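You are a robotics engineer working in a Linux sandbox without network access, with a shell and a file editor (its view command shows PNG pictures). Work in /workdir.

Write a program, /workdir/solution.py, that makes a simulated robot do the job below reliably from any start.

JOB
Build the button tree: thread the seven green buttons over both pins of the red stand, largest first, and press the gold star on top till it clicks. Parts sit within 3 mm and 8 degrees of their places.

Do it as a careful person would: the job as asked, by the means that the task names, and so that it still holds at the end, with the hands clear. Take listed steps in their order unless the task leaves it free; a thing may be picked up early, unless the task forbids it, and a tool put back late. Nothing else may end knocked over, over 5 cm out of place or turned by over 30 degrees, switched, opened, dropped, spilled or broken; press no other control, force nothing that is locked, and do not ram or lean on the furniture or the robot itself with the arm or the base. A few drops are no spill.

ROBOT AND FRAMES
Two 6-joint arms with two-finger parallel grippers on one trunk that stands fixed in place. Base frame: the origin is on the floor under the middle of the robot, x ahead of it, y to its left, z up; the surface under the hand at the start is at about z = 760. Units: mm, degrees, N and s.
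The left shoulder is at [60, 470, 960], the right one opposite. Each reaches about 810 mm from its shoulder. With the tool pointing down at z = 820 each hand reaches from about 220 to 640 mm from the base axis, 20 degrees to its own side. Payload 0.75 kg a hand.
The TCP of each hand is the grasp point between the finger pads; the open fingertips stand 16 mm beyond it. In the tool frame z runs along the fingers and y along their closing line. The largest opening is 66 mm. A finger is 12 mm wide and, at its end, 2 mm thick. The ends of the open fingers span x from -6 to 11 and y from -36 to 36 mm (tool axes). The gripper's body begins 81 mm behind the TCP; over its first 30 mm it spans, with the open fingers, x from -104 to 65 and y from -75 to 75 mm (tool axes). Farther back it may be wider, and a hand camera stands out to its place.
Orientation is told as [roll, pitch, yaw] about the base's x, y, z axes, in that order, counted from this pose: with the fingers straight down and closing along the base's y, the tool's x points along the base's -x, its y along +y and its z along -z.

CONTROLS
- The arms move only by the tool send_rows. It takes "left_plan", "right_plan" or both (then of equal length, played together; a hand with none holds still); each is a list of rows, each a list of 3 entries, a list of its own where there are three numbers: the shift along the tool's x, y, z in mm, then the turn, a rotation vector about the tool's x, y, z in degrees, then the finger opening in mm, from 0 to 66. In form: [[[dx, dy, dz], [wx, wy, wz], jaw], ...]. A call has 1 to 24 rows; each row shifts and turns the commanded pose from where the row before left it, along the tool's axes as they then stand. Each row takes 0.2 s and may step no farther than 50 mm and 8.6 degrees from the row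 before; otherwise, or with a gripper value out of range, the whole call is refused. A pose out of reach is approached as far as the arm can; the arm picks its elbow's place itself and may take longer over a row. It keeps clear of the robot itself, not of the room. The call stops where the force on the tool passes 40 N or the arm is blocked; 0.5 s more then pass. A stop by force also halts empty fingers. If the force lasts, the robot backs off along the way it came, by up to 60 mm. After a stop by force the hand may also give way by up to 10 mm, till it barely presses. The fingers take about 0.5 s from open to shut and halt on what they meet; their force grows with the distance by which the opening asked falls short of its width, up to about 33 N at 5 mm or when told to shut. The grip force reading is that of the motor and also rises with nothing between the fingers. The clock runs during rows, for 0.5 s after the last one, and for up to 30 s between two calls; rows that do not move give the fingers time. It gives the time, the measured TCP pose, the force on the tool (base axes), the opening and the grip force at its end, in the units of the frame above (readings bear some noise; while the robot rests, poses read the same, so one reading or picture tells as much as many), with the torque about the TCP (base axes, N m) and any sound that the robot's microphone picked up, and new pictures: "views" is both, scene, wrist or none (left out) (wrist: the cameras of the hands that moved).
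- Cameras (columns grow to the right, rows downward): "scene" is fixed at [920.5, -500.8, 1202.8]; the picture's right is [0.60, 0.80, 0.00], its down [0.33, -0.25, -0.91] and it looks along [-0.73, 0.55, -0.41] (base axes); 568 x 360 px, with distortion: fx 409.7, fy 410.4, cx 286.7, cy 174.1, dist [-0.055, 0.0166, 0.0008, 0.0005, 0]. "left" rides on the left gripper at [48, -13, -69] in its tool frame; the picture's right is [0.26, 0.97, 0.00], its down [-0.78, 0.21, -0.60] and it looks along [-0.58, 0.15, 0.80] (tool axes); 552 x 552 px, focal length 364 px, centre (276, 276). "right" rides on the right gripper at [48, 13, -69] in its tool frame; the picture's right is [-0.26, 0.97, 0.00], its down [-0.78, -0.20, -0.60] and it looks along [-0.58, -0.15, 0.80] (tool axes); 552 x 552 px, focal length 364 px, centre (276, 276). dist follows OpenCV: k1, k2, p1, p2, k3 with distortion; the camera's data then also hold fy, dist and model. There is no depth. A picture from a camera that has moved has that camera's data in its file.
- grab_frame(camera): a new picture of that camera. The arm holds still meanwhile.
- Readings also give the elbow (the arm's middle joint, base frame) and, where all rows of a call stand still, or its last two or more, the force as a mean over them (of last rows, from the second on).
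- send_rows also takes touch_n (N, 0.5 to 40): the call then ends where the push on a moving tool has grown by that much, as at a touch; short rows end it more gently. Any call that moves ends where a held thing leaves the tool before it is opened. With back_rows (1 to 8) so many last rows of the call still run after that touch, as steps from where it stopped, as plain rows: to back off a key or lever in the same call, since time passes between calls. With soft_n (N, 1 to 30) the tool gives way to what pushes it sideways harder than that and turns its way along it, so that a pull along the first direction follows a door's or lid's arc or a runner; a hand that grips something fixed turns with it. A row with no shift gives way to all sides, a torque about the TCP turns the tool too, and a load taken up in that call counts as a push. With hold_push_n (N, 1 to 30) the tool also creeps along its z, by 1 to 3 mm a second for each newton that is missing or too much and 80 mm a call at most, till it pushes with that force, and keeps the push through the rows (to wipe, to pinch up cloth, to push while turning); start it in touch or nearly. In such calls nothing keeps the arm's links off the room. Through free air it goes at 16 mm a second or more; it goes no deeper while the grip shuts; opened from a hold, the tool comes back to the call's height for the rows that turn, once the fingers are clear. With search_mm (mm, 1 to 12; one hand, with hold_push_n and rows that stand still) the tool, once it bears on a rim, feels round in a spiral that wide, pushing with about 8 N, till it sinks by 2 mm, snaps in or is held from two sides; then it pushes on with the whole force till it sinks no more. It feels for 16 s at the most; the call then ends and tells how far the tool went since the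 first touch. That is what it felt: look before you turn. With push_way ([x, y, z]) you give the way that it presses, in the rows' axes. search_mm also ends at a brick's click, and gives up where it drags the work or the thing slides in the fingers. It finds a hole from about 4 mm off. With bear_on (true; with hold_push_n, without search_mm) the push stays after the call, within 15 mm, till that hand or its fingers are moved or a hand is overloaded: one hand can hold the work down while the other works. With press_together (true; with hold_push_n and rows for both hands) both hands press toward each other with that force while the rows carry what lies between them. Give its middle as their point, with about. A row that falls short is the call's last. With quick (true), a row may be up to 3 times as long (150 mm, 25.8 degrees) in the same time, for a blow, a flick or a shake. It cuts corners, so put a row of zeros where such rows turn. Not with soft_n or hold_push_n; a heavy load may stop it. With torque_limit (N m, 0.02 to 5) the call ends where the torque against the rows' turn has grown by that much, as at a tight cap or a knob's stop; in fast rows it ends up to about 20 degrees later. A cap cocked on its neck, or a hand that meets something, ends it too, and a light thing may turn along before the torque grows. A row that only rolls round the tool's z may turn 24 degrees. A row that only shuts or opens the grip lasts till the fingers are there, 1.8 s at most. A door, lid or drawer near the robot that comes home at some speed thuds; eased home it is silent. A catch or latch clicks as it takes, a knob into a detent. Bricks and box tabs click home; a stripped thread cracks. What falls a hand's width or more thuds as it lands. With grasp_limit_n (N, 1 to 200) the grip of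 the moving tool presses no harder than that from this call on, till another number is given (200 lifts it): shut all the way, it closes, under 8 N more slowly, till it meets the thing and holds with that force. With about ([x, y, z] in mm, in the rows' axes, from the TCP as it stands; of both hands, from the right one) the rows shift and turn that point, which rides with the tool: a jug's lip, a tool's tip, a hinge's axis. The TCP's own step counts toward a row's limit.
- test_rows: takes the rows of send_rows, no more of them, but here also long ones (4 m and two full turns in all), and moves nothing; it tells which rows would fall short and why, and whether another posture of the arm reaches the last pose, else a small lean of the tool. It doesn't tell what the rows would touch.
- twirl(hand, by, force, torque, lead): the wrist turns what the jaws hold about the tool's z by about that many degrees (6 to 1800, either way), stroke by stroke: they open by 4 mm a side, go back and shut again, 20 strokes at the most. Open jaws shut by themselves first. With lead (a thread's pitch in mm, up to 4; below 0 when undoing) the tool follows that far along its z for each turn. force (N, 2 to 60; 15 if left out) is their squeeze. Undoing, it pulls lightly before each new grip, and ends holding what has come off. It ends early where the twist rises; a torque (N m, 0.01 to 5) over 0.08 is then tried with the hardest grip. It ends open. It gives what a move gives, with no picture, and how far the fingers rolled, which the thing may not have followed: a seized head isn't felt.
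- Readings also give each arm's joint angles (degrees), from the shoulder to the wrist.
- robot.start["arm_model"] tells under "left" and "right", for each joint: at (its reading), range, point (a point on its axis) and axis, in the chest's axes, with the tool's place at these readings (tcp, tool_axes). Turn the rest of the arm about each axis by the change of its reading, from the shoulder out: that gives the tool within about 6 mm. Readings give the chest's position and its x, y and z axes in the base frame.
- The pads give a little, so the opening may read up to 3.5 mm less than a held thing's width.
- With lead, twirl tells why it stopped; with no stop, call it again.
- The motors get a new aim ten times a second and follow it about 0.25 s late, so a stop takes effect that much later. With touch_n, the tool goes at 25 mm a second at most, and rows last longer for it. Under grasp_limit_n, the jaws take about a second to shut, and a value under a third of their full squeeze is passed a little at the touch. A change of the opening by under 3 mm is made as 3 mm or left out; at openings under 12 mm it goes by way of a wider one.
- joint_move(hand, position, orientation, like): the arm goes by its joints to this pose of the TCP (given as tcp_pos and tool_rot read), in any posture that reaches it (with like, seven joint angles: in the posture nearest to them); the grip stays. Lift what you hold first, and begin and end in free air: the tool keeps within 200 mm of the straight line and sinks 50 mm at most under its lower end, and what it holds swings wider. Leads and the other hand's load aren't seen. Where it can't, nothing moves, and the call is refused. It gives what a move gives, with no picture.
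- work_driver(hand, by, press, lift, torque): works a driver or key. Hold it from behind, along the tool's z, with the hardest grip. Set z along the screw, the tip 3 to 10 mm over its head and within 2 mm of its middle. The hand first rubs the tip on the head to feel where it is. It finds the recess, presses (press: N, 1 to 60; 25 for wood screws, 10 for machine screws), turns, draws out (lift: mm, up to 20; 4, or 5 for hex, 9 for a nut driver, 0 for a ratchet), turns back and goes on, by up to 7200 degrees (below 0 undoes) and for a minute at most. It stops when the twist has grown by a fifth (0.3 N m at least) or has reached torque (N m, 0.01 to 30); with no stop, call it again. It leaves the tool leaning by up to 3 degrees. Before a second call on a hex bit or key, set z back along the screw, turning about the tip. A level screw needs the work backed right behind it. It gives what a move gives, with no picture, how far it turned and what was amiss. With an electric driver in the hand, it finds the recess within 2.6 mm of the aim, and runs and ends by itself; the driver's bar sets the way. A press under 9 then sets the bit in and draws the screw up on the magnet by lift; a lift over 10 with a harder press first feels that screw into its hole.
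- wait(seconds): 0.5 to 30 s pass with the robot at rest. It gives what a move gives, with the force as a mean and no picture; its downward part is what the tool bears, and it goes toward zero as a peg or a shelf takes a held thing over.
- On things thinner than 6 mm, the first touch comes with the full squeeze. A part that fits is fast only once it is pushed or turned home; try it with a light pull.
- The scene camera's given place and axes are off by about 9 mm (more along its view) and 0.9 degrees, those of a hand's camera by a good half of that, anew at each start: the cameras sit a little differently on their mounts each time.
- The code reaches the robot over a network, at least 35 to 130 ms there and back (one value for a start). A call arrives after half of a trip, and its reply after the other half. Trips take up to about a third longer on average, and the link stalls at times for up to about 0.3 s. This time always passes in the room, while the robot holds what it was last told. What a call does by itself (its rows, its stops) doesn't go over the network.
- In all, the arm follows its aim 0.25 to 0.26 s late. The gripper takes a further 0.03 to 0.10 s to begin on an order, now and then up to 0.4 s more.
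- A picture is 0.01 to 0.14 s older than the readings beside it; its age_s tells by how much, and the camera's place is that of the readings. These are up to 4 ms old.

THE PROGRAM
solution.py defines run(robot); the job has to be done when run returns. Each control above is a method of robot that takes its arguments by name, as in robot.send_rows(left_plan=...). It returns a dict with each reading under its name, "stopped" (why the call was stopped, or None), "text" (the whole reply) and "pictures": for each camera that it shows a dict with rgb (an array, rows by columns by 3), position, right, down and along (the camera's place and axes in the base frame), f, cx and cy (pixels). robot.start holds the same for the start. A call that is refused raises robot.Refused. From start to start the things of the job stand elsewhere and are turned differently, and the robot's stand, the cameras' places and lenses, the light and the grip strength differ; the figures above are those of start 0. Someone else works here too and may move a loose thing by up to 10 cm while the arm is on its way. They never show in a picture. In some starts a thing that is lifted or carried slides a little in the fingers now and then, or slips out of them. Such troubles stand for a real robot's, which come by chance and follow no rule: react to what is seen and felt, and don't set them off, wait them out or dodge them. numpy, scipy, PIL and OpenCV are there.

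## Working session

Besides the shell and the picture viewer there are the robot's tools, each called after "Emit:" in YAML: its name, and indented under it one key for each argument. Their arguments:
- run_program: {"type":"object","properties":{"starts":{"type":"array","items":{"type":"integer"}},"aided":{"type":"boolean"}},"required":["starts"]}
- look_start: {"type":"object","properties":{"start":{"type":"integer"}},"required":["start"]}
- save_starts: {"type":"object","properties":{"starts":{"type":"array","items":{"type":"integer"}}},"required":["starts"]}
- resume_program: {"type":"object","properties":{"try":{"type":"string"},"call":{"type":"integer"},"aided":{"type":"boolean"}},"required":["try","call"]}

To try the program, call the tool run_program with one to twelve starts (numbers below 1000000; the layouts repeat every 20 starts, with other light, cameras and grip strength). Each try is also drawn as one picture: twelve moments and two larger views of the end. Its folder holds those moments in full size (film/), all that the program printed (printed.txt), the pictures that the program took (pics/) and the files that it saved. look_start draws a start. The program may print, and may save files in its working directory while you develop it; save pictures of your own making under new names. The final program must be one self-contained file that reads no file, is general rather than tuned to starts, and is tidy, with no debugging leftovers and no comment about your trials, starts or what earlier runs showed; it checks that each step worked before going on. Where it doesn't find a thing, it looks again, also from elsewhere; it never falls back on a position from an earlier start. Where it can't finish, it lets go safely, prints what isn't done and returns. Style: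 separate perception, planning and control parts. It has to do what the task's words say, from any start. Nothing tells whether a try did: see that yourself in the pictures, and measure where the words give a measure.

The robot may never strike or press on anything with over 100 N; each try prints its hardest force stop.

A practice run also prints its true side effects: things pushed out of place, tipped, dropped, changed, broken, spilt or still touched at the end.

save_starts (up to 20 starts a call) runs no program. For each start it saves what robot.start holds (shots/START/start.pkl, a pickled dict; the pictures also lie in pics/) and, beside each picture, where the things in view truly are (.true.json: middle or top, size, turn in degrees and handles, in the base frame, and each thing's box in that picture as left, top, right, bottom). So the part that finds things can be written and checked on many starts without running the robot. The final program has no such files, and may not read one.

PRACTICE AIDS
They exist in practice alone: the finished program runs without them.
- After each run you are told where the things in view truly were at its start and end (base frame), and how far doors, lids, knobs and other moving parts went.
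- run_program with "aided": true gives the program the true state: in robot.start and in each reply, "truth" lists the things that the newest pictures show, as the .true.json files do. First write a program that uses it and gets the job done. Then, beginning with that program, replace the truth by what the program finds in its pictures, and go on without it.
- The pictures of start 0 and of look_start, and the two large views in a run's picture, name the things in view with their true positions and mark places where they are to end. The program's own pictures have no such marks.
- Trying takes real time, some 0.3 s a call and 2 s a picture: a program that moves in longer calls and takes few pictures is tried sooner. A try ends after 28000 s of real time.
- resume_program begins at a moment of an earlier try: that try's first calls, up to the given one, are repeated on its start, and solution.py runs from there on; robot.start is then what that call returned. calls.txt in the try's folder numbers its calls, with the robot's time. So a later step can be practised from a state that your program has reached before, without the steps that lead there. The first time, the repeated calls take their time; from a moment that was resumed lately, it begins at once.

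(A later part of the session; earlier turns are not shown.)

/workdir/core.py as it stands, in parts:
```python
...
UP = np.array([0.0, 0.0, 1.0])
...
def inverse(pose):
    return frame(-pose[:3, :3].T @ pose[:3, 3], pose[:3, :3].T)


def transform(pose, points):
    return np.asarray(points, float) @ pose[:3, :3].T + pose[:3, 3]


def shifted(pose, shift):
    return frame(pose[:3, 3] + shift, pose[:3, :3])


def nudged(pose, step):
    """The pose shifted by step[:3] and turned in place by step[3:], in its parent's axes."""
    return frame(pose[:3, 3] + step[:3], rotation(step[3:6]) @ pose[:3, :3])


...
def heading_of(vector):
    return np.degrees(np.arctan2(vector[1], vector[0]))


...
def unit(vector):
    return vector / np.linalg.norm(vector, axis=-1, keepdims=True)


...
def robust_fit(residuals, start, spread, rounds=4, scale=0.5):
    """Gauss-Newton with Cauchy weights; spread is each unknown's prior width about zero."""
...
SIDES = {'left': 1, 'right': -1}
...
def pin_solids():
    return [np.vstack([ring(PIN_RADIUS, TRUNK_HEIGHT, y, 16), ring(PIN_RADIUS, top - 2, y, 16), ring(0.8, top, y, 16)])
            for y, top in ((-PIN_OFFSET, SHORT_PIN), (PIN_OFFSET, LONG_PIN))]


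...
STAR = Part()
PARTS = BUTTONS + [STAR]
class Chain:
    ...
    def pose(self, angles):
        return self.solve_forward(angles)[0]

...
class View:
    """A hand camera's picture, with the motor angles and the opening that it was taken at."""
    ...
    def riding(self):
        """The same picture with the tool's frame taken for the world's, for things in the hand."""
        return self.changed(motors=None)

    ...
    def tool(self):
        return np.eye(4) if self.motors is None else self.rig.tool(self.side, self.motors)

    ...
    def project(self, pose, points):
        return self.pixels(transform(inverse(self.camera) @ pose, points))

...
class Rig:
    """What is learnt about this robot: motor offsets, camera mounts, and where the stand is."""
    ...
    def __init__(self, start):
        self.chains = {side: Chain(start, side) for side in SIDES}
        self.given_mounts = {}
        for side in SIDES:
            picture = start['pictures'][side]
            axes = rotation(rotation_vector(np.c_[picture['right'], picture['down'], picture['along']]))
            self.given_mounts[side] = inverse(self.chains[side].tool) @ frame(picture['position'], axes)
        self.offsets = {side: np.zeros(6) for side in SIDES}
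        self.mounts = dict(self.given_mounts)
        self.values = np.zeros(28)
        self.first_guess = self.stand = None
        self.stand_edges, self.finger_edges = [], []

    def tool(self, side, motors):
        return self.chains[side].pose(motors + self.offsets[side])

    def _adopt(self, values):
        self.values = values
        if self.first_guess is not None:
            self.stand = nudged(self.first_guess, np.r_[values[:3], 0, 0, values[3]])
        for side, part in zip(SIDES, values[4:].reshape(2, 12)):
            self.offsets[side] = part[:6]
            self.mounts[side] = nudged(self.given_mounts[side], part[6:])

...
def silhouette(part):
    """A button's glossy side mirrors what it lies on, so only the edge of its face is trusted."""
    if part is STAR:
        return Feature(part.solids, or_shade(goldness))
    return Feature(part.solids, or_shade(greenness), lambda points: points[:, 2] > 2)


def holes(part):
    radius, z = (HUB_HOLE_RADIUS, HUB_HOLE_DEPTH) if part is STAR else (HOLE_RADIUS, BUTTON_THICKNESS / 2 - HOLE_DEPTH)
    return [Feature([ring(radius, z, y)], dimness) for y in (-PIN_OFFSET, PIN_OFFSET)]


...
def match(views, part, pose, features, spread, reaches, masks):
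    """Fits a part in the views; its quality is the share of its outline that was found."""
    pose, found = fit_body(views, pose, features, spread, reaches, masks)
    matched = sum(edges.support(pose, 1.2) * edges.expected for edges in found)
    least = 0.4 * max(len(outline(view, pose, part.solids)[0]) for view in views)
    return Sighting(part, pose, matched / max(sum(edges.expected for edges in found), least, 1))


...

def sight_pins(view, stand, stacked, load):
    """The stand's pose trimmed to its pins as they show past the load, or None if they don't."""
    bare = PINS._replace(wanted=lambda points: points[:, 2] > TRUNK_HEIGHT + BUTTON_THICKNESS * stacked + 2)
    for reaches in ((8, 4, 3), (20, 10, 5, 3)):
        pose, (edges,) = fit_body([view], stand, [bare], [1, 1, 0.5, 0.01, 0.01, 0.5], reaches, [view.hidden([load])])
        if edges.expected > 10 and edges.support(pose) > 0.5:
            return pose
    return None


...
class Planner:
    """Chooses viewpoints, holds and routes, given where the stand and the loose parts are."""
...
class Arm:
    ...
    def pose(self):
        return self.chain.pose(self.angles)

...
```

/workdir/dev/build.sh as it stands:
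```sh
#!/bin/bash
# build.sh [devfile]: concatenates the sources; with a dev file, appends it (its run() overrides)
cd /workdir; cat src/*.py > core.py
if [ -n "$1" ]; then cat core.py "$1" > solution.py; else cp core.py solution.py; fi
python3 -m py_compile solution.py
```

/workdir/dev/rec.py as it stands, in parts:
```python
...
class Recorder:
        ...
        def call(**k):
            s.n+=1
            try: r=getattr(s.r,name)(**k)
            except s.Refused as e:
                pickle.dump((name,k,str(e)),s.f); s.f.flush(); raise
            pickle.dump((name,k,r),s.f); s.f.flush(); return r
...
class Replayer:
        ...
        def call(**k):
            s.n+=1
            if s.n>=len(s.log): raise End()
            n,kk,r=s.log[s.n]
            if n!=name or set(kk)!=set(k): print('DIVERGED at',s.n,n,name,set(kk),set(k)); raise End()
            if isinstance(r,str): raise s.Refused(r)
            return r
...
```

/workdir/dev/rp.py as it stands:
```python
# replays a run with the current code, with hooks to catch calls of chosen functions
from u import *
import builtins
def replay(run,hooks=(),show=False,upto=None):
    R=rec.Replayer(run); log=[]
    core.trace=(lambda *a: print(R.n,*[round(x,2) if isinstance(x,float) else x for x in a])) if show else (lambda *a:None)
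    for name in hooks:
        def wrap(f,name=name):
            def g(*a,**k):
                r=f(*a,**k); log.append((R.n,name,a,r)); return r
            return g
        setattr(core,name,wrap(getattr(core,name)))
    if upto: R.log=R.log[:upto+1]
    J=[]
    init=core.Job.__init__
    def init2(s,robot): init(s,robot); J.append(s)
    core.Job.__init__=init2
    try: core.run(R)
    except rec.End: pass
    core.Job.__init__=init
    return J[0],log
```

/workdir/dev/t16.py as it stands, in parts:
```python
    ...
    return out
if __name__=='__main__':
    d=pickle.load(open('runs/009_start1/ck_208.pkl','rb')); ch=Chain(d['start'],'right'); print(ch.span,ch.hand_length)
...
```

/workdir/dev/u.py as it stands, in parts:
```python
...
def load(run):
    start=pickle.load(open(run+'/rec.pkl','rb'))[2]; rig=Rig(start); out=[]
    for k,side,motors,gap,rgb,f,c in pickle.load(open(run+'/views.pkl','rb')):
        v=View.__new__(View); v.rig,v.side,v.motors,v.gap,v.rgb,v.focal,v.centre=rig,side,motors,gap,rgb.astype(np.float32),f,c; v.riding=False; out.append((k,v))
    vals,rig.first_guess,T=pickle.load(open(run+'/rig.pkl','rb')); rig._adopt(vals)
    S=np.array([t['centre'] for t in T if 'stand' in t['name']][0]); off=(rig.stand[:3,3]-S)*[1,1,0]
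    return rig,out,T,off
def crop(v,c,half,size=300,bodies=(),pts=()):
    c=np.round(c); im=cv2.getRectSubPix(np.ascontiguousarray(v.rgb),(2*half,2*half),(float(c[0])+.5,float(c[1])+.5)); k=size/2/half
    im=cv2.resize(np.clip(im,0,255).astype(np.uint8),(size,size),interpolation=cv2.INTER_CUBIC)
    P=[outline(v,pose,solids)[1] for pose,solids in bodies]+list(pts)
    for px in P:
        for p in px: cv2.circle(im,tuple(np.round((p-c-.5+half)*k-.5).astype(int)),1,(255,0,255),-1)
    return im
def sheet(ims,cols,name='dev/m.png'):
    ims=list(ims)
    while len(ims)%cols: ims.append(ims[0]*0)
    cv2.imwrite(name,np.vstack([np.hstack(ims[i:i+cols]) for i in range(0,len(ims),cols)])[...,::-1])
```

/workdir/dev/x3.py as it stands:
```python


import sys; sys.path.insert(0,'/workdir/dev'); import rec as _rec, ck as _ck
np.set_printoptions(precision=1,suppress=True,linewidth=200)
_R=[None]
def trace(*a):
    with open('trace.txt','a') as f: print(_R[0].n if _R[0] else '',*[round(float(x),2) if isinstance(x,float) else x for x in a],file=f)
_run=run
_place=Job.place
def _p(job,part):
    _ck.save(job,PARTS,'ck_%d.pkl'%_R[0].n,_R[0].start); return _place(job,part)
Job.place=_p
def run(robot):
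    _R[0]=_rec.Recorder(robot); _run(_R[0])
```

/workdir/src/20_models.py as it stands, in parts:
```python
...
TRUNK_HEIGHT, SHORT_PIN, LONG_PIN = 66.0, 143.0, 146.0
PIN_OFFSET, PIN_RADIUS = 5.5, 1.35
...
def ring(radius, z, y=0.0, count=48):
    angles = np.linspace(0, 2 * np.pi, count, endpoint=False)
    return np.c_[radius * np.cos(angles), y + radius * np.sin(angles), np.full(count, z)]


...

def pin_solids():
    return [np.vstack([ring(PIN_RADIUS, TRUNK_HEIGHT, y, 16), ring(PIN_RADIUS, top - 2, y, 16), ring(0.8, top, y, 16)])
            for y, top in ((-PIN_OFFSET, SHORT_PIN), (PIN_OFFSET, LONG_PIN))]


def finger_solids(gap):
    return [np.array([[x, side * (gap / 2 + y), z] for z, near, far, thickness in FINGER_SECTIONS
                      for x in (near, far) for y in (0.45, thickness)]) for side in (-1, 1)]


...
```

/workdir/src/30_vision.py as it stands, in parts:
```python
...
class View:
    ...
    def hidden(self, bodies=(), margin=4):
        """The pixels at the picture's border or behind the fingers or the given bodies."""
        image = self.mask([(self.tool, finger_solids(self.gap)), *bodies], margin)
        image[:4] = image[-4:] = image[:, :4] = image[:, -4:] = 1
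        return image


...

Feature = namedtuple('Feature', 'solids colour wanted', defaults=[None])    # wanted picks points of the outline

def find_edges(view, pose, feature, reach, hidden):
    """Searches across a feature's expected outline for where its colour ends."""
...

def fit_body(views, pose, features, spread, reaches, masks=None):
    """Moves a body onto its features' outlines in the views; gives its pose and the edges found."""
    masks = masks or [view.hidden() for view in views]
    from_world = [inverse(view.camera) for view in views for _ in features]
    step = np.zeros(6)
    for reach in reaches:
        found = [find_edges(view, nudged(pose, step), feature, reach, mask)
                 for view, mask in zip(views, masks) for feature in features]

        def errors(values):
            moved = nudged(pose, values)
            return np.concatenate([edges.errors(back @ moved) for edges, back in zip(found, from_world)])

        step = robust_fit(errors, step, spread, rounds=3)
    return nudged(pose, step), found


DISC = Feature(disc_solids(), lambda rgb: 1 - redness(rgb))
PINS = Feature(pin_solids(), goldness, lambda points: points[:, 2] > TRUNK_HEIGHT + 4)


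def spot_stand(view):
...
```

Emit:
run_program:
  starts: [0,2,3,4,5,6]
  aided: true

```text
start 0: the program ran to its end; ended at 462 s after 218 calls; force stops 0; side effects: none; picture: runs/012_start0/film.png
truly, at the start (base frame, mm): jumbo button middle [423.0, 32.0, 774.0], turned -89.0 degrees; jumbo button middle [544.0, -188.0, 771.0], turned 97.0 degrees; jumbo button middle [350.0, -37.0, 774.0], turned 111.0 degrees; jumbo button middle [375.0, -306.0, 774.0], turned -64.0 degrees; jumbo button middle [392.0, 180.0, 774.0], turned -129.0 degrees; jumbo button middle [533.0, -34.0, 773.0], turned 106.0 degrees; jumbo button middle [342.0, -95.0, 774.0], turned -166.0 degrees; star topper middle [350.0, -178.0, 779.0], turned -154.0 degrees; tree stand middle [465.0, -100.0, 842.0], turned -90.0 degrees; button tree board middle [425.0, -100.0, 769.0], turned -90.0 degrees
truly, at the end (base frame, mm): jumbo button middle [463.0, -101.0, 840.0], turned -89.0 degrees; jumbo button middle [463.0, -101.0, 850.0], turned 91.0 degrees; jumbo button middle [463.0, -101.0, 860.0], turned 91.0 degrees; jumbo button middle [463.0, -101.0, 870.0], turned 91.0 degrees; jumbo button middle [464.0, -101.0, 880.0], turned 91.0 degrees; jumbo button middle [464.0, -101.0, 890.0], turned 91.0 degrees; jumbo button middle [464.0, -101.0, 900.0], turned -89.0 degrees; star topper middle [464.0, -101.0, 931.0], turned 87.0 degrees; snow stamp middle [585.0, -620.0, 773.0], turned -88.0 degrees; tree stand middle [464.0, -101.0, 842.0], turned -89.0 degrees; button tree board middle [425.0, -100.0, 769.0], turned -90.0 degrees; red card front middle [645.0, 515.0, 760.0], turned -87.0 degrees
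Trying again: the 30 mm button sits askew in the fingers.
clicked True True

start 2: the program ran to its end; ended at 496 s after 237 calls; force stops 0; side effects: none; picture: runs/012_start2/film.png
truly, at the start (base frame, mm): jumbo button middle [410.0, -137.0, 774.0], turned 66.0 degrees; jumbo button middle [479.0, 185.0, 774.0], turned -66.0 degrees; jumbo button middle [296.0, 107.0, 774.0], turned -75.0 degrees; jumbo button middle [341.0, -246.0, 774.0], turned -90.0 degrees; jumbo button middle [300.0, -150.0, 774.0], turned -82.0 degrees; jumbo button middle [484.0, -338.0, 772.0], turned 95.0 degrees; jumbo button middle [409.0, 174.0, 774.0], turned -55.0 degrees; star topper middle [259.0, -258.0, 775.0], turned -77.0 degrees; tree stand middle [415.0, -50.0, 842.0], turned -90.0 degrees; button tree board middle [375.0, -50.0, 769.0], turned -90.0 degrees; paper top hat middle [631.0, -48.0, 764.0], turned -3.0 degrees; white card scrap middle [645.0, -49.0, 762.0], its own corners [[615.0, 15.0, 762.0], [610.0, -113.0, 762.0], [683.0, -112.0, 762.0], [681.0, 15.0, 762.0]], 100% lying open
truly, at the end (base frame, mm): jumbo button middle [414.0, -51.0, 840.0], turned 91.0 degrees; jumbo button middle [414.0, -51.0, 850.0], turned -89.0 degrees; jumbo button middle [414.0, -51.0, 860.0], turned -89.0 degrees; jumbo button middle [414.0, -51.0, 870.0], turned 91.0 degrees; jumbo button middle [414.0, -51.0, 880.0], turned 91.0 degrees; jumbo button middle [414.0, -51.0, 890.0], turned 91.0 degrees; jumbo button middle [414.0, -51.0, 900.0], turned -89.0 degrees; star topper middle [415.0, -51.0, 931.0], turned 94.0 degrees; snow stamp middle [535.0, -570.0, 773.0], turned -88.0 degrees; joy stamp middle [590.0, -545.0, 773.0],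 turned -85.0 degrees; noel stamp middle [585.0, -610.0, 773.0], turned -98.0 degrees
clicked True True

start 3: the program ran to its end; ended at 453 s after 229 calls; force stops 0; side effects: none; picture: runs/012_start3/film.png
truly, at the start (base frame, mm): jumbo button middle [370.0, 53.0, 774.0], turned -20.0 degrees; jumbo button middle [474.0, 196.0, 774.0], turned -157.0 degrees; jumbo button middle [326.0, 156.0, 774.0], turned -166.0 degrees; jumbo button middle [317.0, -77.0, 773.0], turned 19.0 degrees; jumbo button middle [389.0, 134.0, 774.0], turned 160.0 degrees; jumbo button middle [536.0, -28.0, 771.0], turned 140.0 degrees; jumbo button middle [408.0, 218.0, 774.0], turned -57.0 degrees; star topper middle [334.0, -252.0, 775.0], turned -179.0 degrees; tree stand middle [465.0, 50.0, 842.0], turned -90.0 degrees; button tree board middle [425.0, 50.0, 769.0], turned -90.0 degrees; foam square sheet middle [639.0, 230.0, 763.0], turned -73.0 degrees; paper top hat middle [681.0, 51.0, 764.0], turned -3.0 degrees; white card scrap middle [695.0, 51.0, 762.0], its own corners [[665.0, 114.0, 762.0], [660.0, -13.0, 762.0], [733.0, -12.0, 762.0], [731.0, 115.0, 762.0]], 100% lying open
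truly, at the end (base frame, mm): jumbo button middle [463.0, 51.0, 840.0], turned -90.0 degrees; jumbo button middle [463.0, 51.0, 850.0], turned -90.0 degrees; jumbo button middle [463.0, 51.0, 860.0], turned 90.0 degrees; jumbo button middle [463.0, 51.0, 870.0], turned 90.0 degrees; jumbo button middle [464.0, 51.0, 880.0], turned 90.0 degrees; jumbo button middle [463.0, 51.0, 890.0], turned 90.0 degrees; jumbo button middle [463.0, 51.0, 900.0], turned 90.0 degrees; star topper middle [463.0, 51.0, 931.0], turned 89.0 degrees; snow stamp middle [585.0, -470.0, 773.0], turned -88.0 degrees; joy stamp middle [640.0, -445.0, 773.0], turned -85.0 degrees; noel stamp middle [635.0, -510.0, 773.0], turned -98.0 degrees
clicked True True

start 4: the program ran to its end; ended at 459 s after 211 calls; force stops 0; side effects: none; picture: runs/012_start4/film.png
truly, at the start (base frame, mm): jumbo button middle [509.0, -237.0, 774.0], turned 45.0 degrees; jumbo button middle [534.0, 7.0, 773.0], turned -142.0 degrees; jumbo button middle [507.0, 219.0, 771.0], turned 78.0 degrees; jumbo button middle [415.0, -376.0, 774.0], turned 168.0 degrees; jumbo button middle [345.0, -44.0, 774.0], turned -131.0 degrees; jumbo button middle [451.0, 51.0, 774.0], turned 3.0 degrees; jumbo button middle [408.0, -166.0, 774.0], turned -131.0 degrees; star topper middle [425.0, -247.0, 779.0], turned -136.0 degrees; tree stand middle [465.0, -100.0, 842.0], turned -90.0 degrees; button tree board middle [425.0, -100.0, 769.0], turned -90.0 degrees; foam square sheet middle [639.0, 80.0, 763.0], turned -73.0 degrees
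truly, at the end (base frame, mm): jumbo button middle [463.0, -101.0, 840.0], turned 92.0 degrees; jumbo button middle [463.0, -100.0, 850.0], turned -88.0 degrees; jumbo button middle [464.0, -100.0, 860.0], turned 92.0 degrees; jumbo button middle [464.0, -100.0, 870.0], turned -89.0 degrees; jumbo button middle [464.0, -100.0, 880.0], turned -89.0 degrees; jumbo button middle [464.0, -100.0, 890.0], turned 91.0 degrees; jumbo button middle [463.0, -100.0, 900.0], turned -89.0 degrees; star topper middle [463.0, -100.0, 931.0], turned 88.0 degrees; snow stamp middle [585.0, -620.0, 773.0], turned -88.0 degrees; tree stand middle [463.0, -100.0, 842.0], turned -88.0 degrees; button tree board middle [425.0, -100.0, 769.0], turned -90.0 degrees; red card front middle [645.0, 515.0, 760.0], turned -87.0 degrees
clicked True True

start 5: the program ran to its end; ended at 514 s after 254 calls; force stops 0; side effects: none; picture: runs/012_start5/film.png
truly, at the start (base frame, mm): jumbo button middle [430.0, -62.0, 774.0], turned 39.0 degrees; jumbo button middle [327.0, 242.0, 774.0], turned -116.0 degrees; jumbo button middle [266.0, -17.0, 773.0], turned -35.0 degrees; jumbo button middle [276.0, -187.0, 774.0], turned 47.0 degrees; jumbo button middle [256.0, 67.0, 770.0], turned -98.0 degrees; jumbo button middle [255.0, 127.0, 769.0], turned 35.0 degrees; jumbo button middle [345.0, -10.0, 774.0], turned 139.0 degrees; star topper middle [380.0, -182.0, 779.0], turned 108.0 degrees; tree stand middle [415.0, 50.0, 842.0], turned -90.0 degrees; button tree board middle [375.0, 50.0, 769.0], turned -90.0 degrees; foam square sheet middle [589.0, 230.0, 763.0], turned -73.0 degrees; paper top hat middle [631.0, 51.0, 764.0], turned -3.0 degrees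; white card scrap middle [645.0, 51.0, 762.0], its own corners [[615.0, 114.0, 762.0], [610.0, -13.0, 762.0], [683.0, -12.0, 762.0], [681.0, 115.0, 762.0]], 100% lying open; clear tape runner cap middle [678.0, 169.0, 768.0], turned 46.0 degrees
truly, at the end (base frame, mm): jumbo button middle [414.0, 51.0, 840.0], turned 90.0 degrees; jumbo button middle [414.0, 51.0, 850.0], turned 90.0 degrees; jumbo button middle [414.0, 51.0, 860.0], turned 90.0 degrees; jumbo button middle [414.0, 51.0, 870.0], turned 90.0 degrees; jumbo button middle [414.0, 51.0, 880.0], turned 90.0 degrees; jumbo button middle [414.0, 51.0, 890.0], turned 90.0 degrees; jumbo button middle [414.0, 51.0, 900.0], turned 90.0 degrees; star topper middle [414.0, 51.0, 931.0], turned 89.0 degrees; snow stamp middle [535.0, -470.0, 773.0], turned -88.0 degrees; joy stamp middle [590.0, -445.0, 773.0], turned -85.0 degrees; noel stamp middle [585.0, -510.0, 773.0], turned -98.0 degrees; wash brush middle [615.0, -593.0, 765.0], turned -90.0 degrees; foam square sheet middle [589.0, 230.0, 763.0], turned -73.0 degrees
Trying again: the 58 mm button has moved.
clicked True True

start 6: the program ran to its end; ended at 383 s after 196 calls; force stops 0; side effects: none; picture: runs/012_start6/film.png
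truly, at the start (base frame, mm): jumbo button middle [486.0, -186.0, 774.0], turned 97.0 degrees; jumbo button middle [389.0, 378.0, 774.0], turned -21.0 degrees; jumbo button middle [354.0, 178.0, 774.0], turned -81.0 degrees; jumbo button middle [496.0, -27.0, 774.0], turned -5.0 degrees; jumbo button middle [457.0, 191.0, 774.0], turned -123.0 degrees; jumbo button middle [343.0, -67.0, 774.0], turned -78.0 degrees; jumbo button middle [534.0, 190.0, 772.0], turned -42.0 degrees; star topper middle [310.0, 84.0, 774.0], turned 146.0 degrees; foam square backing paper middle [622.0, 285.0, 764.0], turned -73.0 degrees; foam square backing paper middle [620.0, 271.0, 764.0], turned -73.0 degrees; foam square backing paper middle [621.0, 265.0, 764.0], turned -73.0 degrees; foam square backing paper middle [623.0, 259.0, 765.0], turned -73.0 degrees; tree stand middle [465.0, 100.0, 842.0], turned -90.0 degrees; foam square backing paper middle [625.0, 253.0, 765.0], turned -73.0 degrees; foam square backing paper middle [633.0, 249.0, 765.0], turned -73.0 degrees; foam square backing paper middle [635.0, 243.0, 765.0], turned -73.0 degrees
truly, at the end (base frame, mm): jumbo button middle [465.0, 101.0, 840.0], turned 91.0 degrees; jumbo button middle [465.0, 101.0, 850.0], turned 91.0 degrees; jumbo button middle [465.0, 101.0, 860.0], turned -89.0 degrees; jumbo button middle [465.0, 101.0, 870.0], turned -89.0 degrees; jumbo button middle [465.0, 101.0, 880.0], turned -89.0 degrees; jumbo button middle [465.0, 101.0, 890.0], turned -89.0 degrees; jumbo button middle [465.0, 101.0, 900.0], turned -89.0 degrees; star topper middle [669.0, -106.0, 785.0], turned 102.0 degrees; snow stamp middle [585.0, -420.0, 773.0], turned -88.0 degrees; noel stamp middle [635.0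, -460.0, 773.0], turned -98.0 degrees; joy stamp middle [640.0, -395.0, 773.0], turned -85.0 degrees; foam square backing paper middle [615.0, 310.0, 763.0], turned -73.0 degrees; tree stand middle [465.0, 101.0, 842.0], turned -89.0 degrees; foam square backing paper middle [617.0, 304.0, 763.0], turned -73.0 degrees; button tree board middle [425.0, 100.0, 769.0], turned -90.0 degrees; foam square backing paper middle [619.0, 298.0, 763.0], turned -73.0 degrees
clicked False False
```

```bash
cd /workdir; tail -28 runs/012_start6/trace.txt | cut -c1-170; for s in 0 2 3 4 5 6; do echo == $s; grep -E "calibrated|dip [1-9]|SETBACK|pins None|seated None|snap" runs/012_start$s/trace.txt | cut -c1-150; done
```

```text
144   dip 0 [-0.2  0.7 -0.6] [  0.3   1.2 -10.4   1.1   1.2   0.5] [-7.3  6.9  0.4]
146   down [-0.1 -0.7  0.8] [ 7.8 -6.5 -2.2]
148   seated [ 0.  -0.4  0.6 -1.2 -0.7 -0.3]
151 pick 25 left direct 0.85 [ 0.1  0.3 -0.2  0.1 -0.6 -0.2]
154   grip [ 0.3 -0.3  0.6 -0.  -0.2 -0.1] 23.7
155   hold [ -2.3   3.1   4.2  -9.2  -0.6 -23.5]
156   hold [ 2.1 -2.6 -4.   9.8  0.3 24.8]
156   pins [ 0.5  0.6 -0.3 -0.   0.   0.4]
162   dip 0 [-0.   0.3  0.5] [ -1.6   2.1 -14.2   1.3   2.   -0. ] [-2.6  0.9  1.4]
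164   down [ 0.2 -0.4  0.9] [ 1.4 -0.2  3.6]
166   seated [-0.3  0.3  1.  -0.8 -0.5 -0.1]
169 pick 24 left direct 0.93 [-0.3  0.4 -0.1  0.2 -2.6  0.4]
172   grip [ 0.7  0.3  0.4 -0.   0.   0.1] 25.1
173   hold [-0.6 -1.5 -1.8 -4.8  0.7 -1.1]
174   pins None
177   dip 0 [ 0.1 -0.  -0.3] [-1.1 -0.7 -8.9  1.3  0.4 -0.3] [-0.4  3.1  3.9]
179   seated [-0.5  0.3  1.3  0.6 -2.4  3.5]
183   press 6 [469.2 104.3 956.6] [ 6.8 -6.6  3.3] []
184   press 10 [467.2 105.  951.4] [ 4.6 -5.5  3.3] []
185   press 14 [465.6 106.7 948.7] [-7.3  5.9 -1.5] []
186   press 18 [465.1 106.7 943.7] [ 1.4 -1.8  2.4] []
187   press 22 [463.3 108.  938. ] [0.2 0.1 2.8] []
188   press 26 [462.1 109.1 931.9] [-1.1  0.   2.3] []
189   press 30 [460.9 110.6 925.8] [-1.8  0.8  2.8] []
190   press 34 [459.7 110.9 921.5] [ 4.9 -6.   7.9] []
193   seated None
194   seated None
195   seated None
== 0
23 calibrated 0.95 [466.4 -99.1 768.6] -0.17
59   dip 1 [ 0.1 -0.8 -0.3] [ 0.8 -0.6 -8.3 -0.8  1.  -0.1] [-2.5 -0.4  2. ]
71   pins None
75   pins None
78   dip 1 [0.  0.4 0.6] [ -0.7  -0.7 -13.9  -1.2   1.6  -0. ] [-4.5 -3.5  0.6]
141 SETBACK the 30 mm button sits askew in the fingers
203   dip 1 [-0.2  0.7  0.4] [-0.2 -0.1 -5.3 -1.3  0.3  0. ] [-2.2 -6.1  6.6]
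214   press 14 [466.8 -99.3 959.4] [ 4.6  3.  20.2] ['heard: snap']
== 2
24 calibrated 0.95 [418.9 -50.8 768.5] -0.08
189   dip 1 [ 0.3 -0.2 -0.6] [ -0.7  -1.4 -12.2  -1.3   1.1  -0.1] [-0.5 -2.2  1.8]
233   press 14 [424.  -51.3 959.3] [ 2.8  4.6 18.8] ['heard: snap']
== 3
22 calibrated 0.96 [463.1  52.6 768.8] 0.22
44   dip 1 [-1.5 -1.7  0.1] [ -1.5  -1.9 -12.    1.1   1.2  -0.1] [-7.9  8.1  0.2]
120   dip 1 [-0.5 -0.1 -0.1] [ -2.    1.  -11.3   1.1   1.   -0.1] [ 0.8 -1.   3.3]
180   dip 1 [-0.6 -0.2  0.3] [-0.3 -0.7 -7.6  0.7  0.7 -0.2] [-4.5  5.7  0.6]
225   press 18 [461.2  54.3 960.6] [-6.7  7.  15.7] ['heard: snap']
== 4
23 calibrated 0.96 [467.4 -98.2 768.6] 0.34
207   press 18 [470.2 -98.1 960.3] [-6.4 -5.  17.5] ['heard: snap']
== 5
22 calibrated 0.96 [418.5  52.1 768.2] -0.11
40 SETBACK the 58 mm button has moved
184   dip 1 [0.6 0.1 0.3] [ 0.5 -0.8 -1.5  0.3  0.2 -0.1] [-6.9  6.3  9.1]
188   dip 2 [-0.2 -0.7  0.4] [ 0.3 -1.6 -1.6  0.5  0.4  0.2] [-5.9  5.7  9.2]
195   dip 3 [ 0.1  0.1 -0.8] [ 3.2 -0.9 -1.6  0.3 -0.  -0. ] [-6.5  7.2  8.3]
199   dip 4 [ 0.5  0.3 -0.1] [ 0.4 -0.3 -1.9  0.4  0.3  0.2] [-6.5  4.5  9.1]
206   dip 5 [-0.2 -0.2  0.3] [  0.1  -1.2 -10.    1.2   0.9  -0. ] [ 2.  -1.6  4. ]
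250   press 14 [419.2  54.8 959.2] [-4.6  2.9 14.9] ['heard: snap']
== 6
22 calibrated 0.96 [466.3 100.6 769. ] 0.2
66   pins None
85   pins None
174   pins None
193   seated None
194   seated None
195   seated None
```

```bash
cd /workdir && cat > dev/pics.py <<'E'
# pics.py run call... : shows the wrist pictures of these calls, with the truth of the parts named in env W
import sys,os; sys.path.insert(0,'/workdir/dev'); import rec,cv2,numpy as np
L=rec.load(sys.argv[1]); ims=[]; S=int(os.environ.get('S',400)); W=os.environ.get('W')
for n in map(int,sys.argv[2:]):
    r=L[n][2]
    for k,p in r.get('pictures',{}).items():
        im=cv2.resize(p['rgb'],(S,S),interpolation=cv2.INTER_AREA); cv2.putText(im,'%d %s'%(n,k),(4,16),0,.55,(255,255,0),2); ims.append(im)
    if W: print(n,r['time_s'],r['stopped'],[(t['centre'],t.get('yaw'),t.get('tilt')) for t in r.get('truth',[]) if (t['name']=='star topper' if W=='star' else t['name']=='jumbo button' and t['size'][0]==int(W))])
c=min(len(ims),1280//S)
while len(ims)%c: ims.append(ims[0]*0)
cv2.imwrite('dev/m.png',np.vstack([np.hstack(ims[i:i+c]) for i in range(0,len(ims),c)])[...,::-1])
E
W=star S=320 python3 dev/pics.py runs/012_start6 169 173 174 179 193 155 156; ls runs/012_start6/film; sed -n 176,184p runs/012_start6/calls.txt; python3 - <<'E'
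import sys; sys.path.insert(0,'/workdir/dev'); import rec
L=rec.load('/workdir/runs/012_start6')
for n in range(177,184):
    r=L[n][2]; print(n,len(L[n][1]['left_plan']),r['left_tcp_pos'],r['left_tool_rot'],r['left_finger_gap'],r['left_force'],[l for l in r['text'].split('\n') if 'heard' in l])
E
```

```text
169 334.4 None [([310.0, 84.0, 774.0], 147.0, 85)]
173 339.4 None [([311.0, 84.0, 809.0], 149.0, 85)]
174 344.6 None [([469.0, 104.0, 965.0], 90.0, 1)]
179 351.9 None [([465.0, 102.0, 932.0], 96.0, 0)]
193 373.0 None [([669.0, -106.0, 785.0], 102.0, 0)]
155 305.0 None [([310.0, 84.0, 774.0], 147.0, 85)]
156 310.9 None [([310.0, 84.0, 774.0], 147.0, 85)]
00_0s.png
01_26s.png
02_46s.png
03_73s.png
04_91s.png
05_115s.png
06_138s.png
07_182s.png
08_216s.png
09_269s.png
10_317s.png
11_383s.png
176 346.6 s send_rows
177 348.4 s send_rows
178 350.6 s send_rows
179 351.9 s send_rows
180 356.4 s send_rows
181 357.4 s send_rows
182 358.7 s send_rows
183 359.9 s send_rows
184 361.1 s send_rows
177 6 [459.3, 108.5, 911.0] [155.6, -81.8, -137.2] 23.0 [-0.4, 3.1, 3.9] []
178 3 [459.3, 108.6, 911.1] [155.7, -81.8, -137.3] 38.0 [-0.1, 1.5, 1.1] []
179 4 [405.7, 91.8, 904.4] [156.9, -81.5, -138.9] 38.0 [1.9, -0.8, 3.5] []
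180 19 [467.3, 101.4, 986.7] [-1.0, -8.7, 0.9] 22.0 [0.0, -1.3, -4.9] ['heard: thud, thud']
181 2 [467.9, 101.6, 967.3] [-1.2, -8.7, 0.4] 22.0 [13.1, -13.9, 3.4] []
182 4 [468.4, 102.5, 959.6] [-1.6, -8.7, 0.9] 22.0 [8.3, -8.7, 0.7] []
183 3 [467.5, 104.2, 956.6] [-1.2, -8.4, 1.1] 22.0 [6.8, -6.6, 3.3] []
```

```bash
cd /workdir && dev/build.sh dev/x3.py && cat > dev/t20.py <<'E'
from rp import *
rt=core.Planner.route; out=[]
def r2(s,side,start,goal,gap,without=None,load=None):
    legs=rt(s,side,start,goal,gap,without,load); ch=s.rig.chains[side]
    poses=np.array([start]+[ch.pose(a) for a in np.vstack(legs)]); out.append((poses,s.room(side,poses,gap,without,load),[len(l) for l in legs],np.vstack(legs),gap)); return legs
core.Planner.route=r2
J,log=replay('runs/012_start6',upto=180)
P,room,n,Q,gap=out[-1]; print(n,gap)
for p,r,q in zip(P[1:],room[1:],Q): print(transform(inverse(J.rig.stand),p[:3,3]),p[:3,2],round(r,1),q.round())
print([round(o[1].min()) for o in out])
E
python3 dev/t20.py
```

```text
[14] 38.0
[-49.21  -2.45 140.15] [0.92 0.39 0.07] -15.0 [ 69.  50.  85. -92.  94. 129.]
[-39.08  12.72 140.35] [ 0.88  0.48 -0.02] 0.4 [ 67.  49.  83. -85.  94. 123.]
[-31.26  25.65 139.76] [ 0.82  0.56 -0.12] -3.3 [ 65.  48.  80. -79.  93. 116.]
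[-25.36  35.95 138.82] [ 0.76  0.61 -0.23] -5.2 [ 63.  47.  77. -72.  92. 110.]
[-20.97  43.35 138.04] [ 0.69  0.64 -0.34] -7.8 [ 61.  46.  75. -66.  92. 103.]
[-17.68  47.73 137.93] [ 0.61  0.65 -0.45] -9.1 [ 59.  45.  72. -59.  91.  96.]
[-15.08  49.11 139.  ] [ 0.54  0.63 -0.56] -10.1 [ 58.  44.  69. -53.  90.  90.]
[-12.82  47.63 141.79] [ 0.47  0.59 -0.66] -12.0 [ 56.  43.  67. -46.  90.  83.]
[-10.6   43.55 146.76] [ 0.4   0.53 -0.75] -12.0 [ 54.  42.  64. -40.  89.  77.]
[ -8.19  37.26 154.35] [ 0.34  0.45 -0.83] -12.0 [ 52.  40.  61. -33.  88.  70.]
[ -5.44  29.21 164.94] [ 0.29  0.35 -0.89] -12.0 [ 50.  39.  59. -27.  88.  64.]
[ -2.31  19.94 178.81] [ 0.24  0.25 -0.94] -12.0 [ 48.  38.  56. -20.  87.  57.]
[  1.16  10.01 196.16] [ 0.2   0.13 -0.97] -0.8 [ 46.  37.  53. -13.  87.  51.]
[  4.83   0.03 217.1 ] [ 0.17 -0.   -0.98] 20.8 [44. 36. 51. -7. 86. 44.]
[127, 109, 78, 93, 124, 98, 85, 48, 46, 43, 21, 26, 28, 42, 31, 32, 28, 19, 27, 28, 31, 12, 20, 39, 27, 13, 25, 37, 27, 20, 20, 17, 4, 26, 21, 21, 14, 31, 42, 31, 16, 26, 22, 23, 13, 38, 36, 30, 18, -38]
```

```bash
cd /workdir && cat > dev/t21.py <<'E'
# collects all in_hand / sight_pins / seated calls of runs into dev/cases_<run>.pkl
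from rp import *
import os,copy
for run in sys.argv[1:]:
    import importlib; importlib.reload(core)
    J,log=replay(run,['in_hand','sight_pins','seated'])
    L=rec.load(run); out=[]
    for n,name,a,r in log:
        v=a[0]; d=dict(n=n,name=name,side=v.side,motors=v.motors,gap=v.gap,pic=L[n][2]['pictures'][v.side],r=r,truth=L[n][2].get('truth'))
        if name=='sight_pins': d.update(stand=a[1],stacked=a[2],load=a[3][0])
        else: d.update(width=a[1].width,pose=a[2])
        out.append(d)
    pickle.dump((L[0][2],J.rig.values,J.rig.first_guess,out),open(run+'/cases.pkl','wb'))
E
cat >> dev/u.py <<'E'
def cases(run,name):
    start,values,first,out=pickle.load(open(run+'/cases.pkl','rb')); rig=Rig(start); rig.first_guess=first; rig._adopt(values)
    for d in out:
        if d['name']==name:
            d['view']=View(rig,d['side'],d['motors'],d['gap'],d['pic']); d['part']=[p for p in PARTS if p.width==d.get('width',PARTS[d.get('stacked',0)].width)][0]; yield d
E
(python3 dev/t21.py runs/012_start{0,2,3} & python3 dev/t21.py runs/012_start{4,5,6}; wait) 2>&1 | tail; sed -n '/^17[0-9] /p;/^18[0-9] /p;/^19[0-9] /p;/^20[0-9] /p' runs/012_start5/trace.txt | cut -c1-150
```

```text
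DIVERGED at 123 send_rows send_rows {'views', 'right_plan'} {'right_plan'}
clicked True True
clicked True True
clicked True True
Trying again: the 58 mm button has moved.
clicked True True
clicked False False
172 pick 25 left direct 1.0 [-0.1  0.2  0.2  0.2  0.6 -0.1]
175   grip [-0.   0.3  0.2  0.3 -0.  -0. ] 24.2
176   hold [-1.1 -0.1  1.   2.7  1.8  0.1]
177   pins [-0.9  0.8  0.2 -0.  -0.  -0.1]
180   dip 0 [-0.7  0.1 -0.4] [-0.1 -0.8 -1.3  0.7  0.1 -0.3] [-3.6  6.5  9.2]
181   pins [-0.2 -0.   0.2  0.  -0.  -0.1]
184   dip 1 [0.6 0.1 0.3] [ 0.5 -0.8 -1.5  0.3  0.2 -0.1] [-6.9  6.3  9.1]
185   pins [ 0.  -0.   0.2  0.  -0.   0. ]
188   dip 2 [-0.2 -0.7  0.4] [ 0.3 -1.6 -1.6  0.5  0.4  0.2] [-5.9  5.7  9.2]
189   pins [-0.2 -0.1  0.2 -0.  -0.   0.1]
195   dip 3 [ 0.1  0.1 -0.8] [ 3.2 -0.9 -1.6  0.3 -0.  -0. ] [-6.5  7.2  8.3]
196   pins [ 0.3  0.  -0.2  0.   0.   0.1]
199   dip 4 [ 0.5  0.3 -0.1] [ 0.4 -0.3 -1.9  0.4  0.3  0.2] [-6.5  4.5  9.1]
200   pins [ 0.2  0.1  0.2  0.   0.  -0. ]
206   dip 5 [-0.2 -0.2  0.3] [  0.1  -1.2 -10.    1.2   0.9  -0. ] [ 2.  -1.6  4. ]
208   down [ 0.4 -0.8 -0.1] [-0.9  1.6  2.6]
```

```bash
cd /workdir && cat > dev/t22.py <<'E'
from u import *
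ims=[]; E=[]
for run in sorted(glob.glob('runs/012_start*')):
    for d in cases(run,'sight_pins'):
        v,part=d['view'],d['part']; S=d['r'] if d['r'] is not None else d['stand']; T=d['truth']
        t=[t for t in T if (t['name']=='star topper' if part is STAR else t['name']=='jumbo button' and t['size'][0]==part.width)]
        s=[t for t in T if t['name']=='tree stand']
        if not t or not s: continue
        e=(transform(d['load'],[0,0,25] if part is STAR else [0,0,0])-S[:3,3])-(np.array(t[0]['centre'])-s[0]['centre']+[0,0,73])
        y=v.tool[:3,1]*[1,1,0]; y=unit(y); f=np.cross(y,UP); dy=(heading_of(d['load'][:3,1])-heading_of(S[:3,1])-t[0]['yaw']+s[0]['yaw']+90)%180-90
        E.append([int(run.split('start')[1]),d['n'],part.width,e@f,e@y*SIDES[v.side],e[2],dy*SIDES[v.side],np.degrees(np.arccos(-v.tool[2,2]))])
E=np.array(E)
for w in np.unique(E[:,2]): k=E[:,2]==w; print(w,k.sum(),E[k,3:7].mean(0),E[k,3:7].std(0))
for w in np.unique(E[:,0]): k=E[:,0]==w; print('start',w,k.sum(),E[k,3:7].mean(0),E[k,3:7].std(0))
print(E[(E[:,0]==5)&(E[:,2]==25)])
for run,ns in (('runs/012_start6',(155,156)),('runs/012_start5',(176,))):
    for d in cases(run,'in_hand'):
        if d['n'] in ns:
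            v=d['view'].riding(); P=d['r']; part=d['part']; print(d['pose'][:3,3],P[:3,3])
            ims.append(crop(v,v.project(P,[[0,0,0]])[0],90,320,[(P,part.solids)]+[(P,h.solids) for h in holes(part)]))
L=rec.load('runs/012_start0'); ims.append(cv2.resize(L[141][2]['pictures']['left']['rgb'][130:370,150:390],(320,320)))
for run in ('runs/012_start6','runs/012_start0'):
    for d in cases(run,'sight_pins'):
        if d['r'] is None: v=d['view']; ims.append(crop(v,np.array([276,150]),150,320,[(d['stand'],[s]) for s in pin_solids()]))
sheet(ims[:8],4)
E
python3 dev/t22.py
```

```text
24.0 5 [ 0.26 -0.04  0.66 -0.13] [1.97 0.67 0.58 1.76]
25.0 12 [ 2.13  0.32 -0.68 -0.22] [1.31 0.52 0.79 0.93]
30.0 5 [ 0.12 -0.04 -0.17  1.11] [0.6  0.49 0.76 0.8 ]
35.0 6 [ 0.89 -0.02  0.07  0.18] [0.36 0.5  0.46 0.69]
40.0 6 [0.27 0.27 1.07 0.42] [0.43 0.56 0.53 0.5 ]
46.0 7 [1.05 0.13 0.92 0.19] [1.   0.35 0.35 1.04]
52.0 7 [1.14 0.11 1.   0.26] [0.58 0.36 0.5  1.05]
58.0 7 [0.62 0.1  0.99 0.82] [0.23 0.27 0.36 0.41]
start 0.0 6 [1.09 0.08 1.05 1.18] [0.69 0.47 0.39 0.47]
start 2.0 9 [0.63 0.14 0.18 0.36] [0.6  0.35 0.51 0.87]
start 3.0 11 [1.12 0.27 0.5  0.37] [0.84 0.51 0.71 0.94]
start 4.0 8 [0.56 0.01 1.19 0.34] [0.81 0.35 0.6  1.56]
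start 5.0 13 [ 1.96  0.19 -0.33 -0.28] [1.41 0.62 1.13 0.85]
start 6.0 8 [-0.04  0.    0.36  0.16] [1.17 0.43 0.41 0.66]
[[  5.   177.    25.     2.41  -0.35  -1.32  -1.34  32.54]
 [  5.   181.    25.     3.54   0.54  -0.94  -1.24  32.74]
 [  5.   185.    25.     3.2    0.68  -1.28  -0.91  32.21]
 [  5.   189.    25.     3.22   1.21  -1.7   -1.34  32.35]
 [  5.   196.    25.     4.11  -0.15  -1.71  -0.87  32.38]
 [  5.   200.    25.     3.65   0.44  -1.55  -0.69  32.56]]
[ 5.1  -0.37 13.68] [ 2.8   2.72 17.9 ]
[ 2.8   2.72 17.9 ] [ 4.92  0.11 13.92]
[ 5.06  0.14 13.15] [ 3.93  0.06 14.16]
```

View /workdir/dev/m.png

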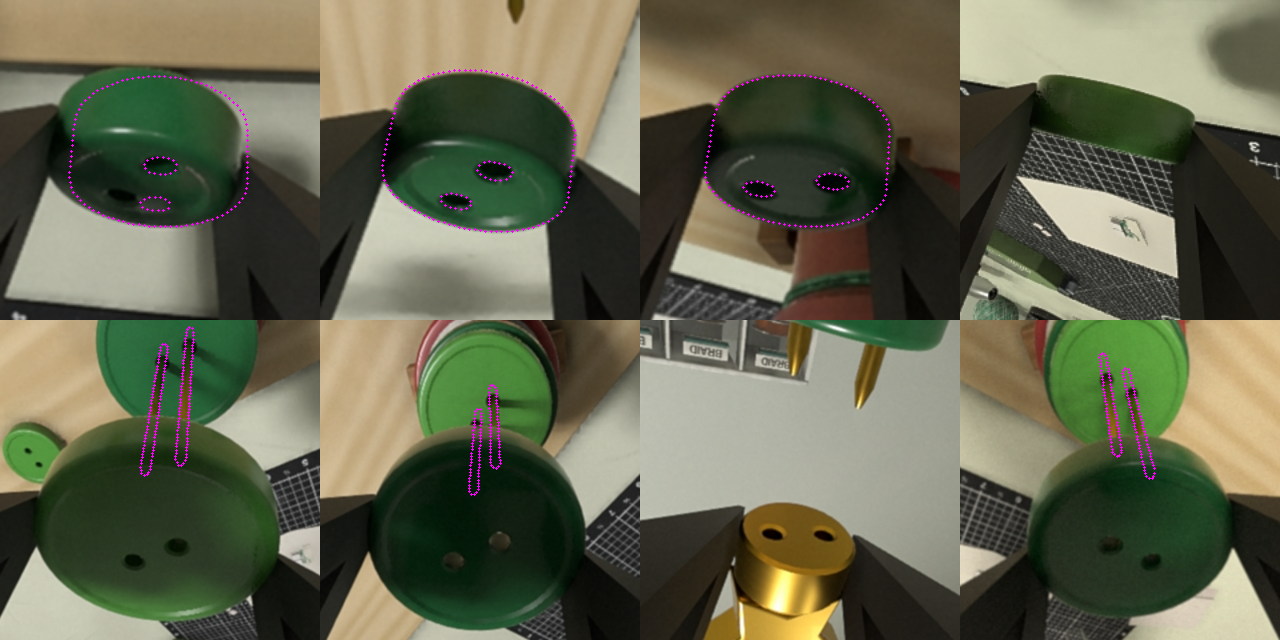

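```bash
cd /workdir && python3 - <<'E'
def sub(f,a,b,n=1):
    s=open(f).read(); assert s.count(a)>=1,(f,a); open(f,'w').write(s.replace(a,b))
def cut(f,a,b,new):
    s=open(f).read(); i=s.index(a); j=s.index(b,i) if b else len(s); open(f,'w').write(s[:i]+new+s[j:])
f='src/30_vision.py'
sub(f,"Feature = namedtuple('Feature', 'solids colour wanted', defaults=[None])    # wanted picks points of the outline",
"""# wanted picks points of the outline; bloom is by how many pixels all of it may show too far in or out.
Feature = namedtuple('Feature', 'solids colour wanted bloom', defaults=[None, 0.01])""")
cut(f,"def fit_body(","DISC = ",'''def fit_body(views, pose, features, spread, reaches, masks=None):
    """Moves a body onto its features' outlines in the views; gives its pose and the edges found."""
    masks = masks or [view.hidden() for view in views]
    from_world = [inverse(view.camera) for view in views for _ in features]
    spread = np.r_[spread, [feature.bloom for feature in features]]
    step = np.zeros(len(spread))
    for reach in reaches:
        found = [find_edges(view, nudged(pose, step), feature, reach, mask)
                 for view, mask in zip(views, masks) for feature in features]

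        def errors(values):
            moved = nudged(pose, values)
            return np.concatenate([edges.errors(back @ moved) + bloom
                                   for edges, back, bloom in zip(found, from_world, itertools.cycle(values[6:]))])

        step = robust_fit(errors, step, spread, rounds=3)
    return nudged(pose, step), [edges._replace(offsets=edges.offsets - bloom)
                                for edges, bloom in zip(found, itertools.cycle(step[6:]))]


''')
f='src/20_models.py'
cut(f,"def pin_solids","def finger_solids",'''def pin_solids(bottom=TRUNK_HEIGHT):
    return [np.vstack([ring(PIN_RADIUS, bottom, y, 16), ring(PIN_RADIUS, top - 2, y, 16), ring(0.8, top, y, 16)])
            for y, top in ((-PIN_OFFSET, SHORT_PIN), (PIN_OFFSET, LONG_PIN))]


''')
E
dev/build.sh dev/x3.py; cat > dev/t23.py <<'E'
from u import *
# hold errors at the first hover of each part, for variants of the in-hand fit
D=[]
for run in sorted(glob.glob('runs/012_start*')):
    H=list(cases(run,'in_hand')); seen=set()
    for d in cases(run,'sight_pins'):
        v,part=d['view'],d['part']; T=d['truth']
        s=[t for t in T if t['name']=='tree stand']
        if not seen: off=v.rig.stand[:3,3]-np.array(s[0]['centre'])+[0,0,73]
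        if part in seen: continue
        seen.add(part)
        t=[t for t in T if (t['name']=='star topper' if part is STAR else t['name']=='jumbo button' and t['size'][0]==part.width)]
        h=[h for h in H if h['n']<d['n'] and h['part'] is part][-1]
        if t: D.append((run[-2:],d,h,np.array(t[0]['centre'])+off,t[0]['yaw'],np.array(s[0]['centre'])+off-[0,0,73] if s else None))
def err(d,p,c):
    v=d['view']; y=unit(v.tool[:3,1]*[1,1,0]); f=np.cross(y,UP); e=p-c; return [e@f,e@y*SIDES[v.side],e[2]]
def report(name,E):
    E=np.array(E); W=np.array([d['part'].width for _,d,*_ in D])[:len(E)]
    print('%-28s'%name,*['%s %s ± %s'%(l,np.nanmean(E[k],0),np.nanstd(E[k],0)) for l,k in (('big',W>=40),('small',(W<40)&(W>24)),('star',W==24))],'max',np.nanmax(np.hypot(E[:,0],E[:,1])).round(1))
def hold_err(f): 
    return [err(d,transform(d['view'].tool@f(h),[0,0,25] if h['part'] is STAR else [0,0,0]),c) for _,d,h,c,*_ in D]
if __name__=='__main__':
    report('prior',hold_err(lambda h:h['pose'])); report('old',hold_err(lambda h:h['r']))
    for b,hb,sp in ((.01,.01,[1,.5,1,2,2,4]),(.01,1.5,[1,.5,1,2,2,4]),(.7,1.5,[1,.5,1,2,2,4]),(1.5,1.5,[1,.5,1,2,2,4]),(1.5,1.5,[.5,.5,.5,1,1,2]),(1.5,1.5,[.3,.5,.3,.5,.5,2]),(1.5,1.5,[.15,.5,.15,.3,.3,1])):
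        def f(h):
            v=h['view'].riding(); p=h['part']; P=shifted(h['pose'],[0,-h['pose'][1,3]*(p is not STAR),0])
            F=[silhouette(p)._replace(bloom=b)]+[x._replace(bloom=hb) for x in holes(p)]
            return match([v],p,P,F,sp,(8,5,3,2.5),[v.hidden()]).pose
        report(str((b,hb,sp[0],sp[3])),hold_err(f))
E
python3 dev/t23.py
```

```text
prior                        big [-0.42 -0.17  1.09] ± [0.66 0.94 0.76] small [-0.44 -0.05  0.77] ± [0.48 0.88 0.67] star [0.39 0.39 0.12] ± [1.04 0.81 1.01] max 3.1
old                          big [-0.06 -0.11  1.2 ] ± [0.71 0.37 0.7 ] small [0.46 0.09 0.64] ± [1.06 0.81 0.81] star [-0.76 -0.04  0.77] ± [0.93 0.56 0.55] max 4.8
(0.01, 0.01, 1, 2)           big [-0.05 -0.11  1.2 ] ± [0.65 0.37 0.7 ] small [ 0.02 -0.13  0.9 ] ± [0.4  0.34 0.58] star [-0.55 -0.04  0.95] ± [1.21 0.49 0.81] max 2.5
(0.01, 1.5, 1, 2)            big [-0.2  -0.16  1.23] ± [0.78 0.36 0.7 ] small [ 0.01 -0.13  0.92] ± [0.69 0.32 0.54] star [-0.4   0.04  0.98] ± [1.47 0.52 0.88] max 2.5
(0.7, 1.5, 1, 2)             big [-0.   -0.12  1.08] ± [0.7  0.35 0.69] small [ 0.12 -0.12  0.83] ± [0.52 0.33 0.52] star [-0.74  0.02  0.87] ± [1.23 0.52 0.91] max 2.9
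(1.5, 1.5, 1, 2)             big [ 0.07 -0.11  1.02] ± [0.73 0.35 0.69] small [ 0.14 -0.11  0.81] ± [0.47 0.33 0.55] star [-0.75  0.02  0.87] ± [1.24 0.52 0.92] max 2.9
(1.5, 1.5, 0.5, 1)           big [-0.06 -0.13  1.13] ± [0.71 0.34 0.68] small [-0.09 -0.15  0.98] ± [0.43 0.34 0.58] star [-0.55  0.04  1.06] ± [0.95 0.52 0.78] max 2.3
(1.5, 1.5, 0.3, 0.5)         big [-0.14 -0.15  1.2 ] ± [0.71 0.34 0.68] small [-0.19 -0.17  1.03] ± [0.44 0.34 0.57] star [-0.37  0.08  1.15] ± [0.89 0.51 0.76] max 1.8
(1.5, 1.5, 0.15, 0.3)        big [-0.21 -0.16  1.25] ± [0.7  0.34 0.69] small [-0.3  -0.15  0.97] ± [0.52 0.32 0.65] star [0.04 0.4  0.32] ± [1.24 0.72 1.01] max 2.5
```

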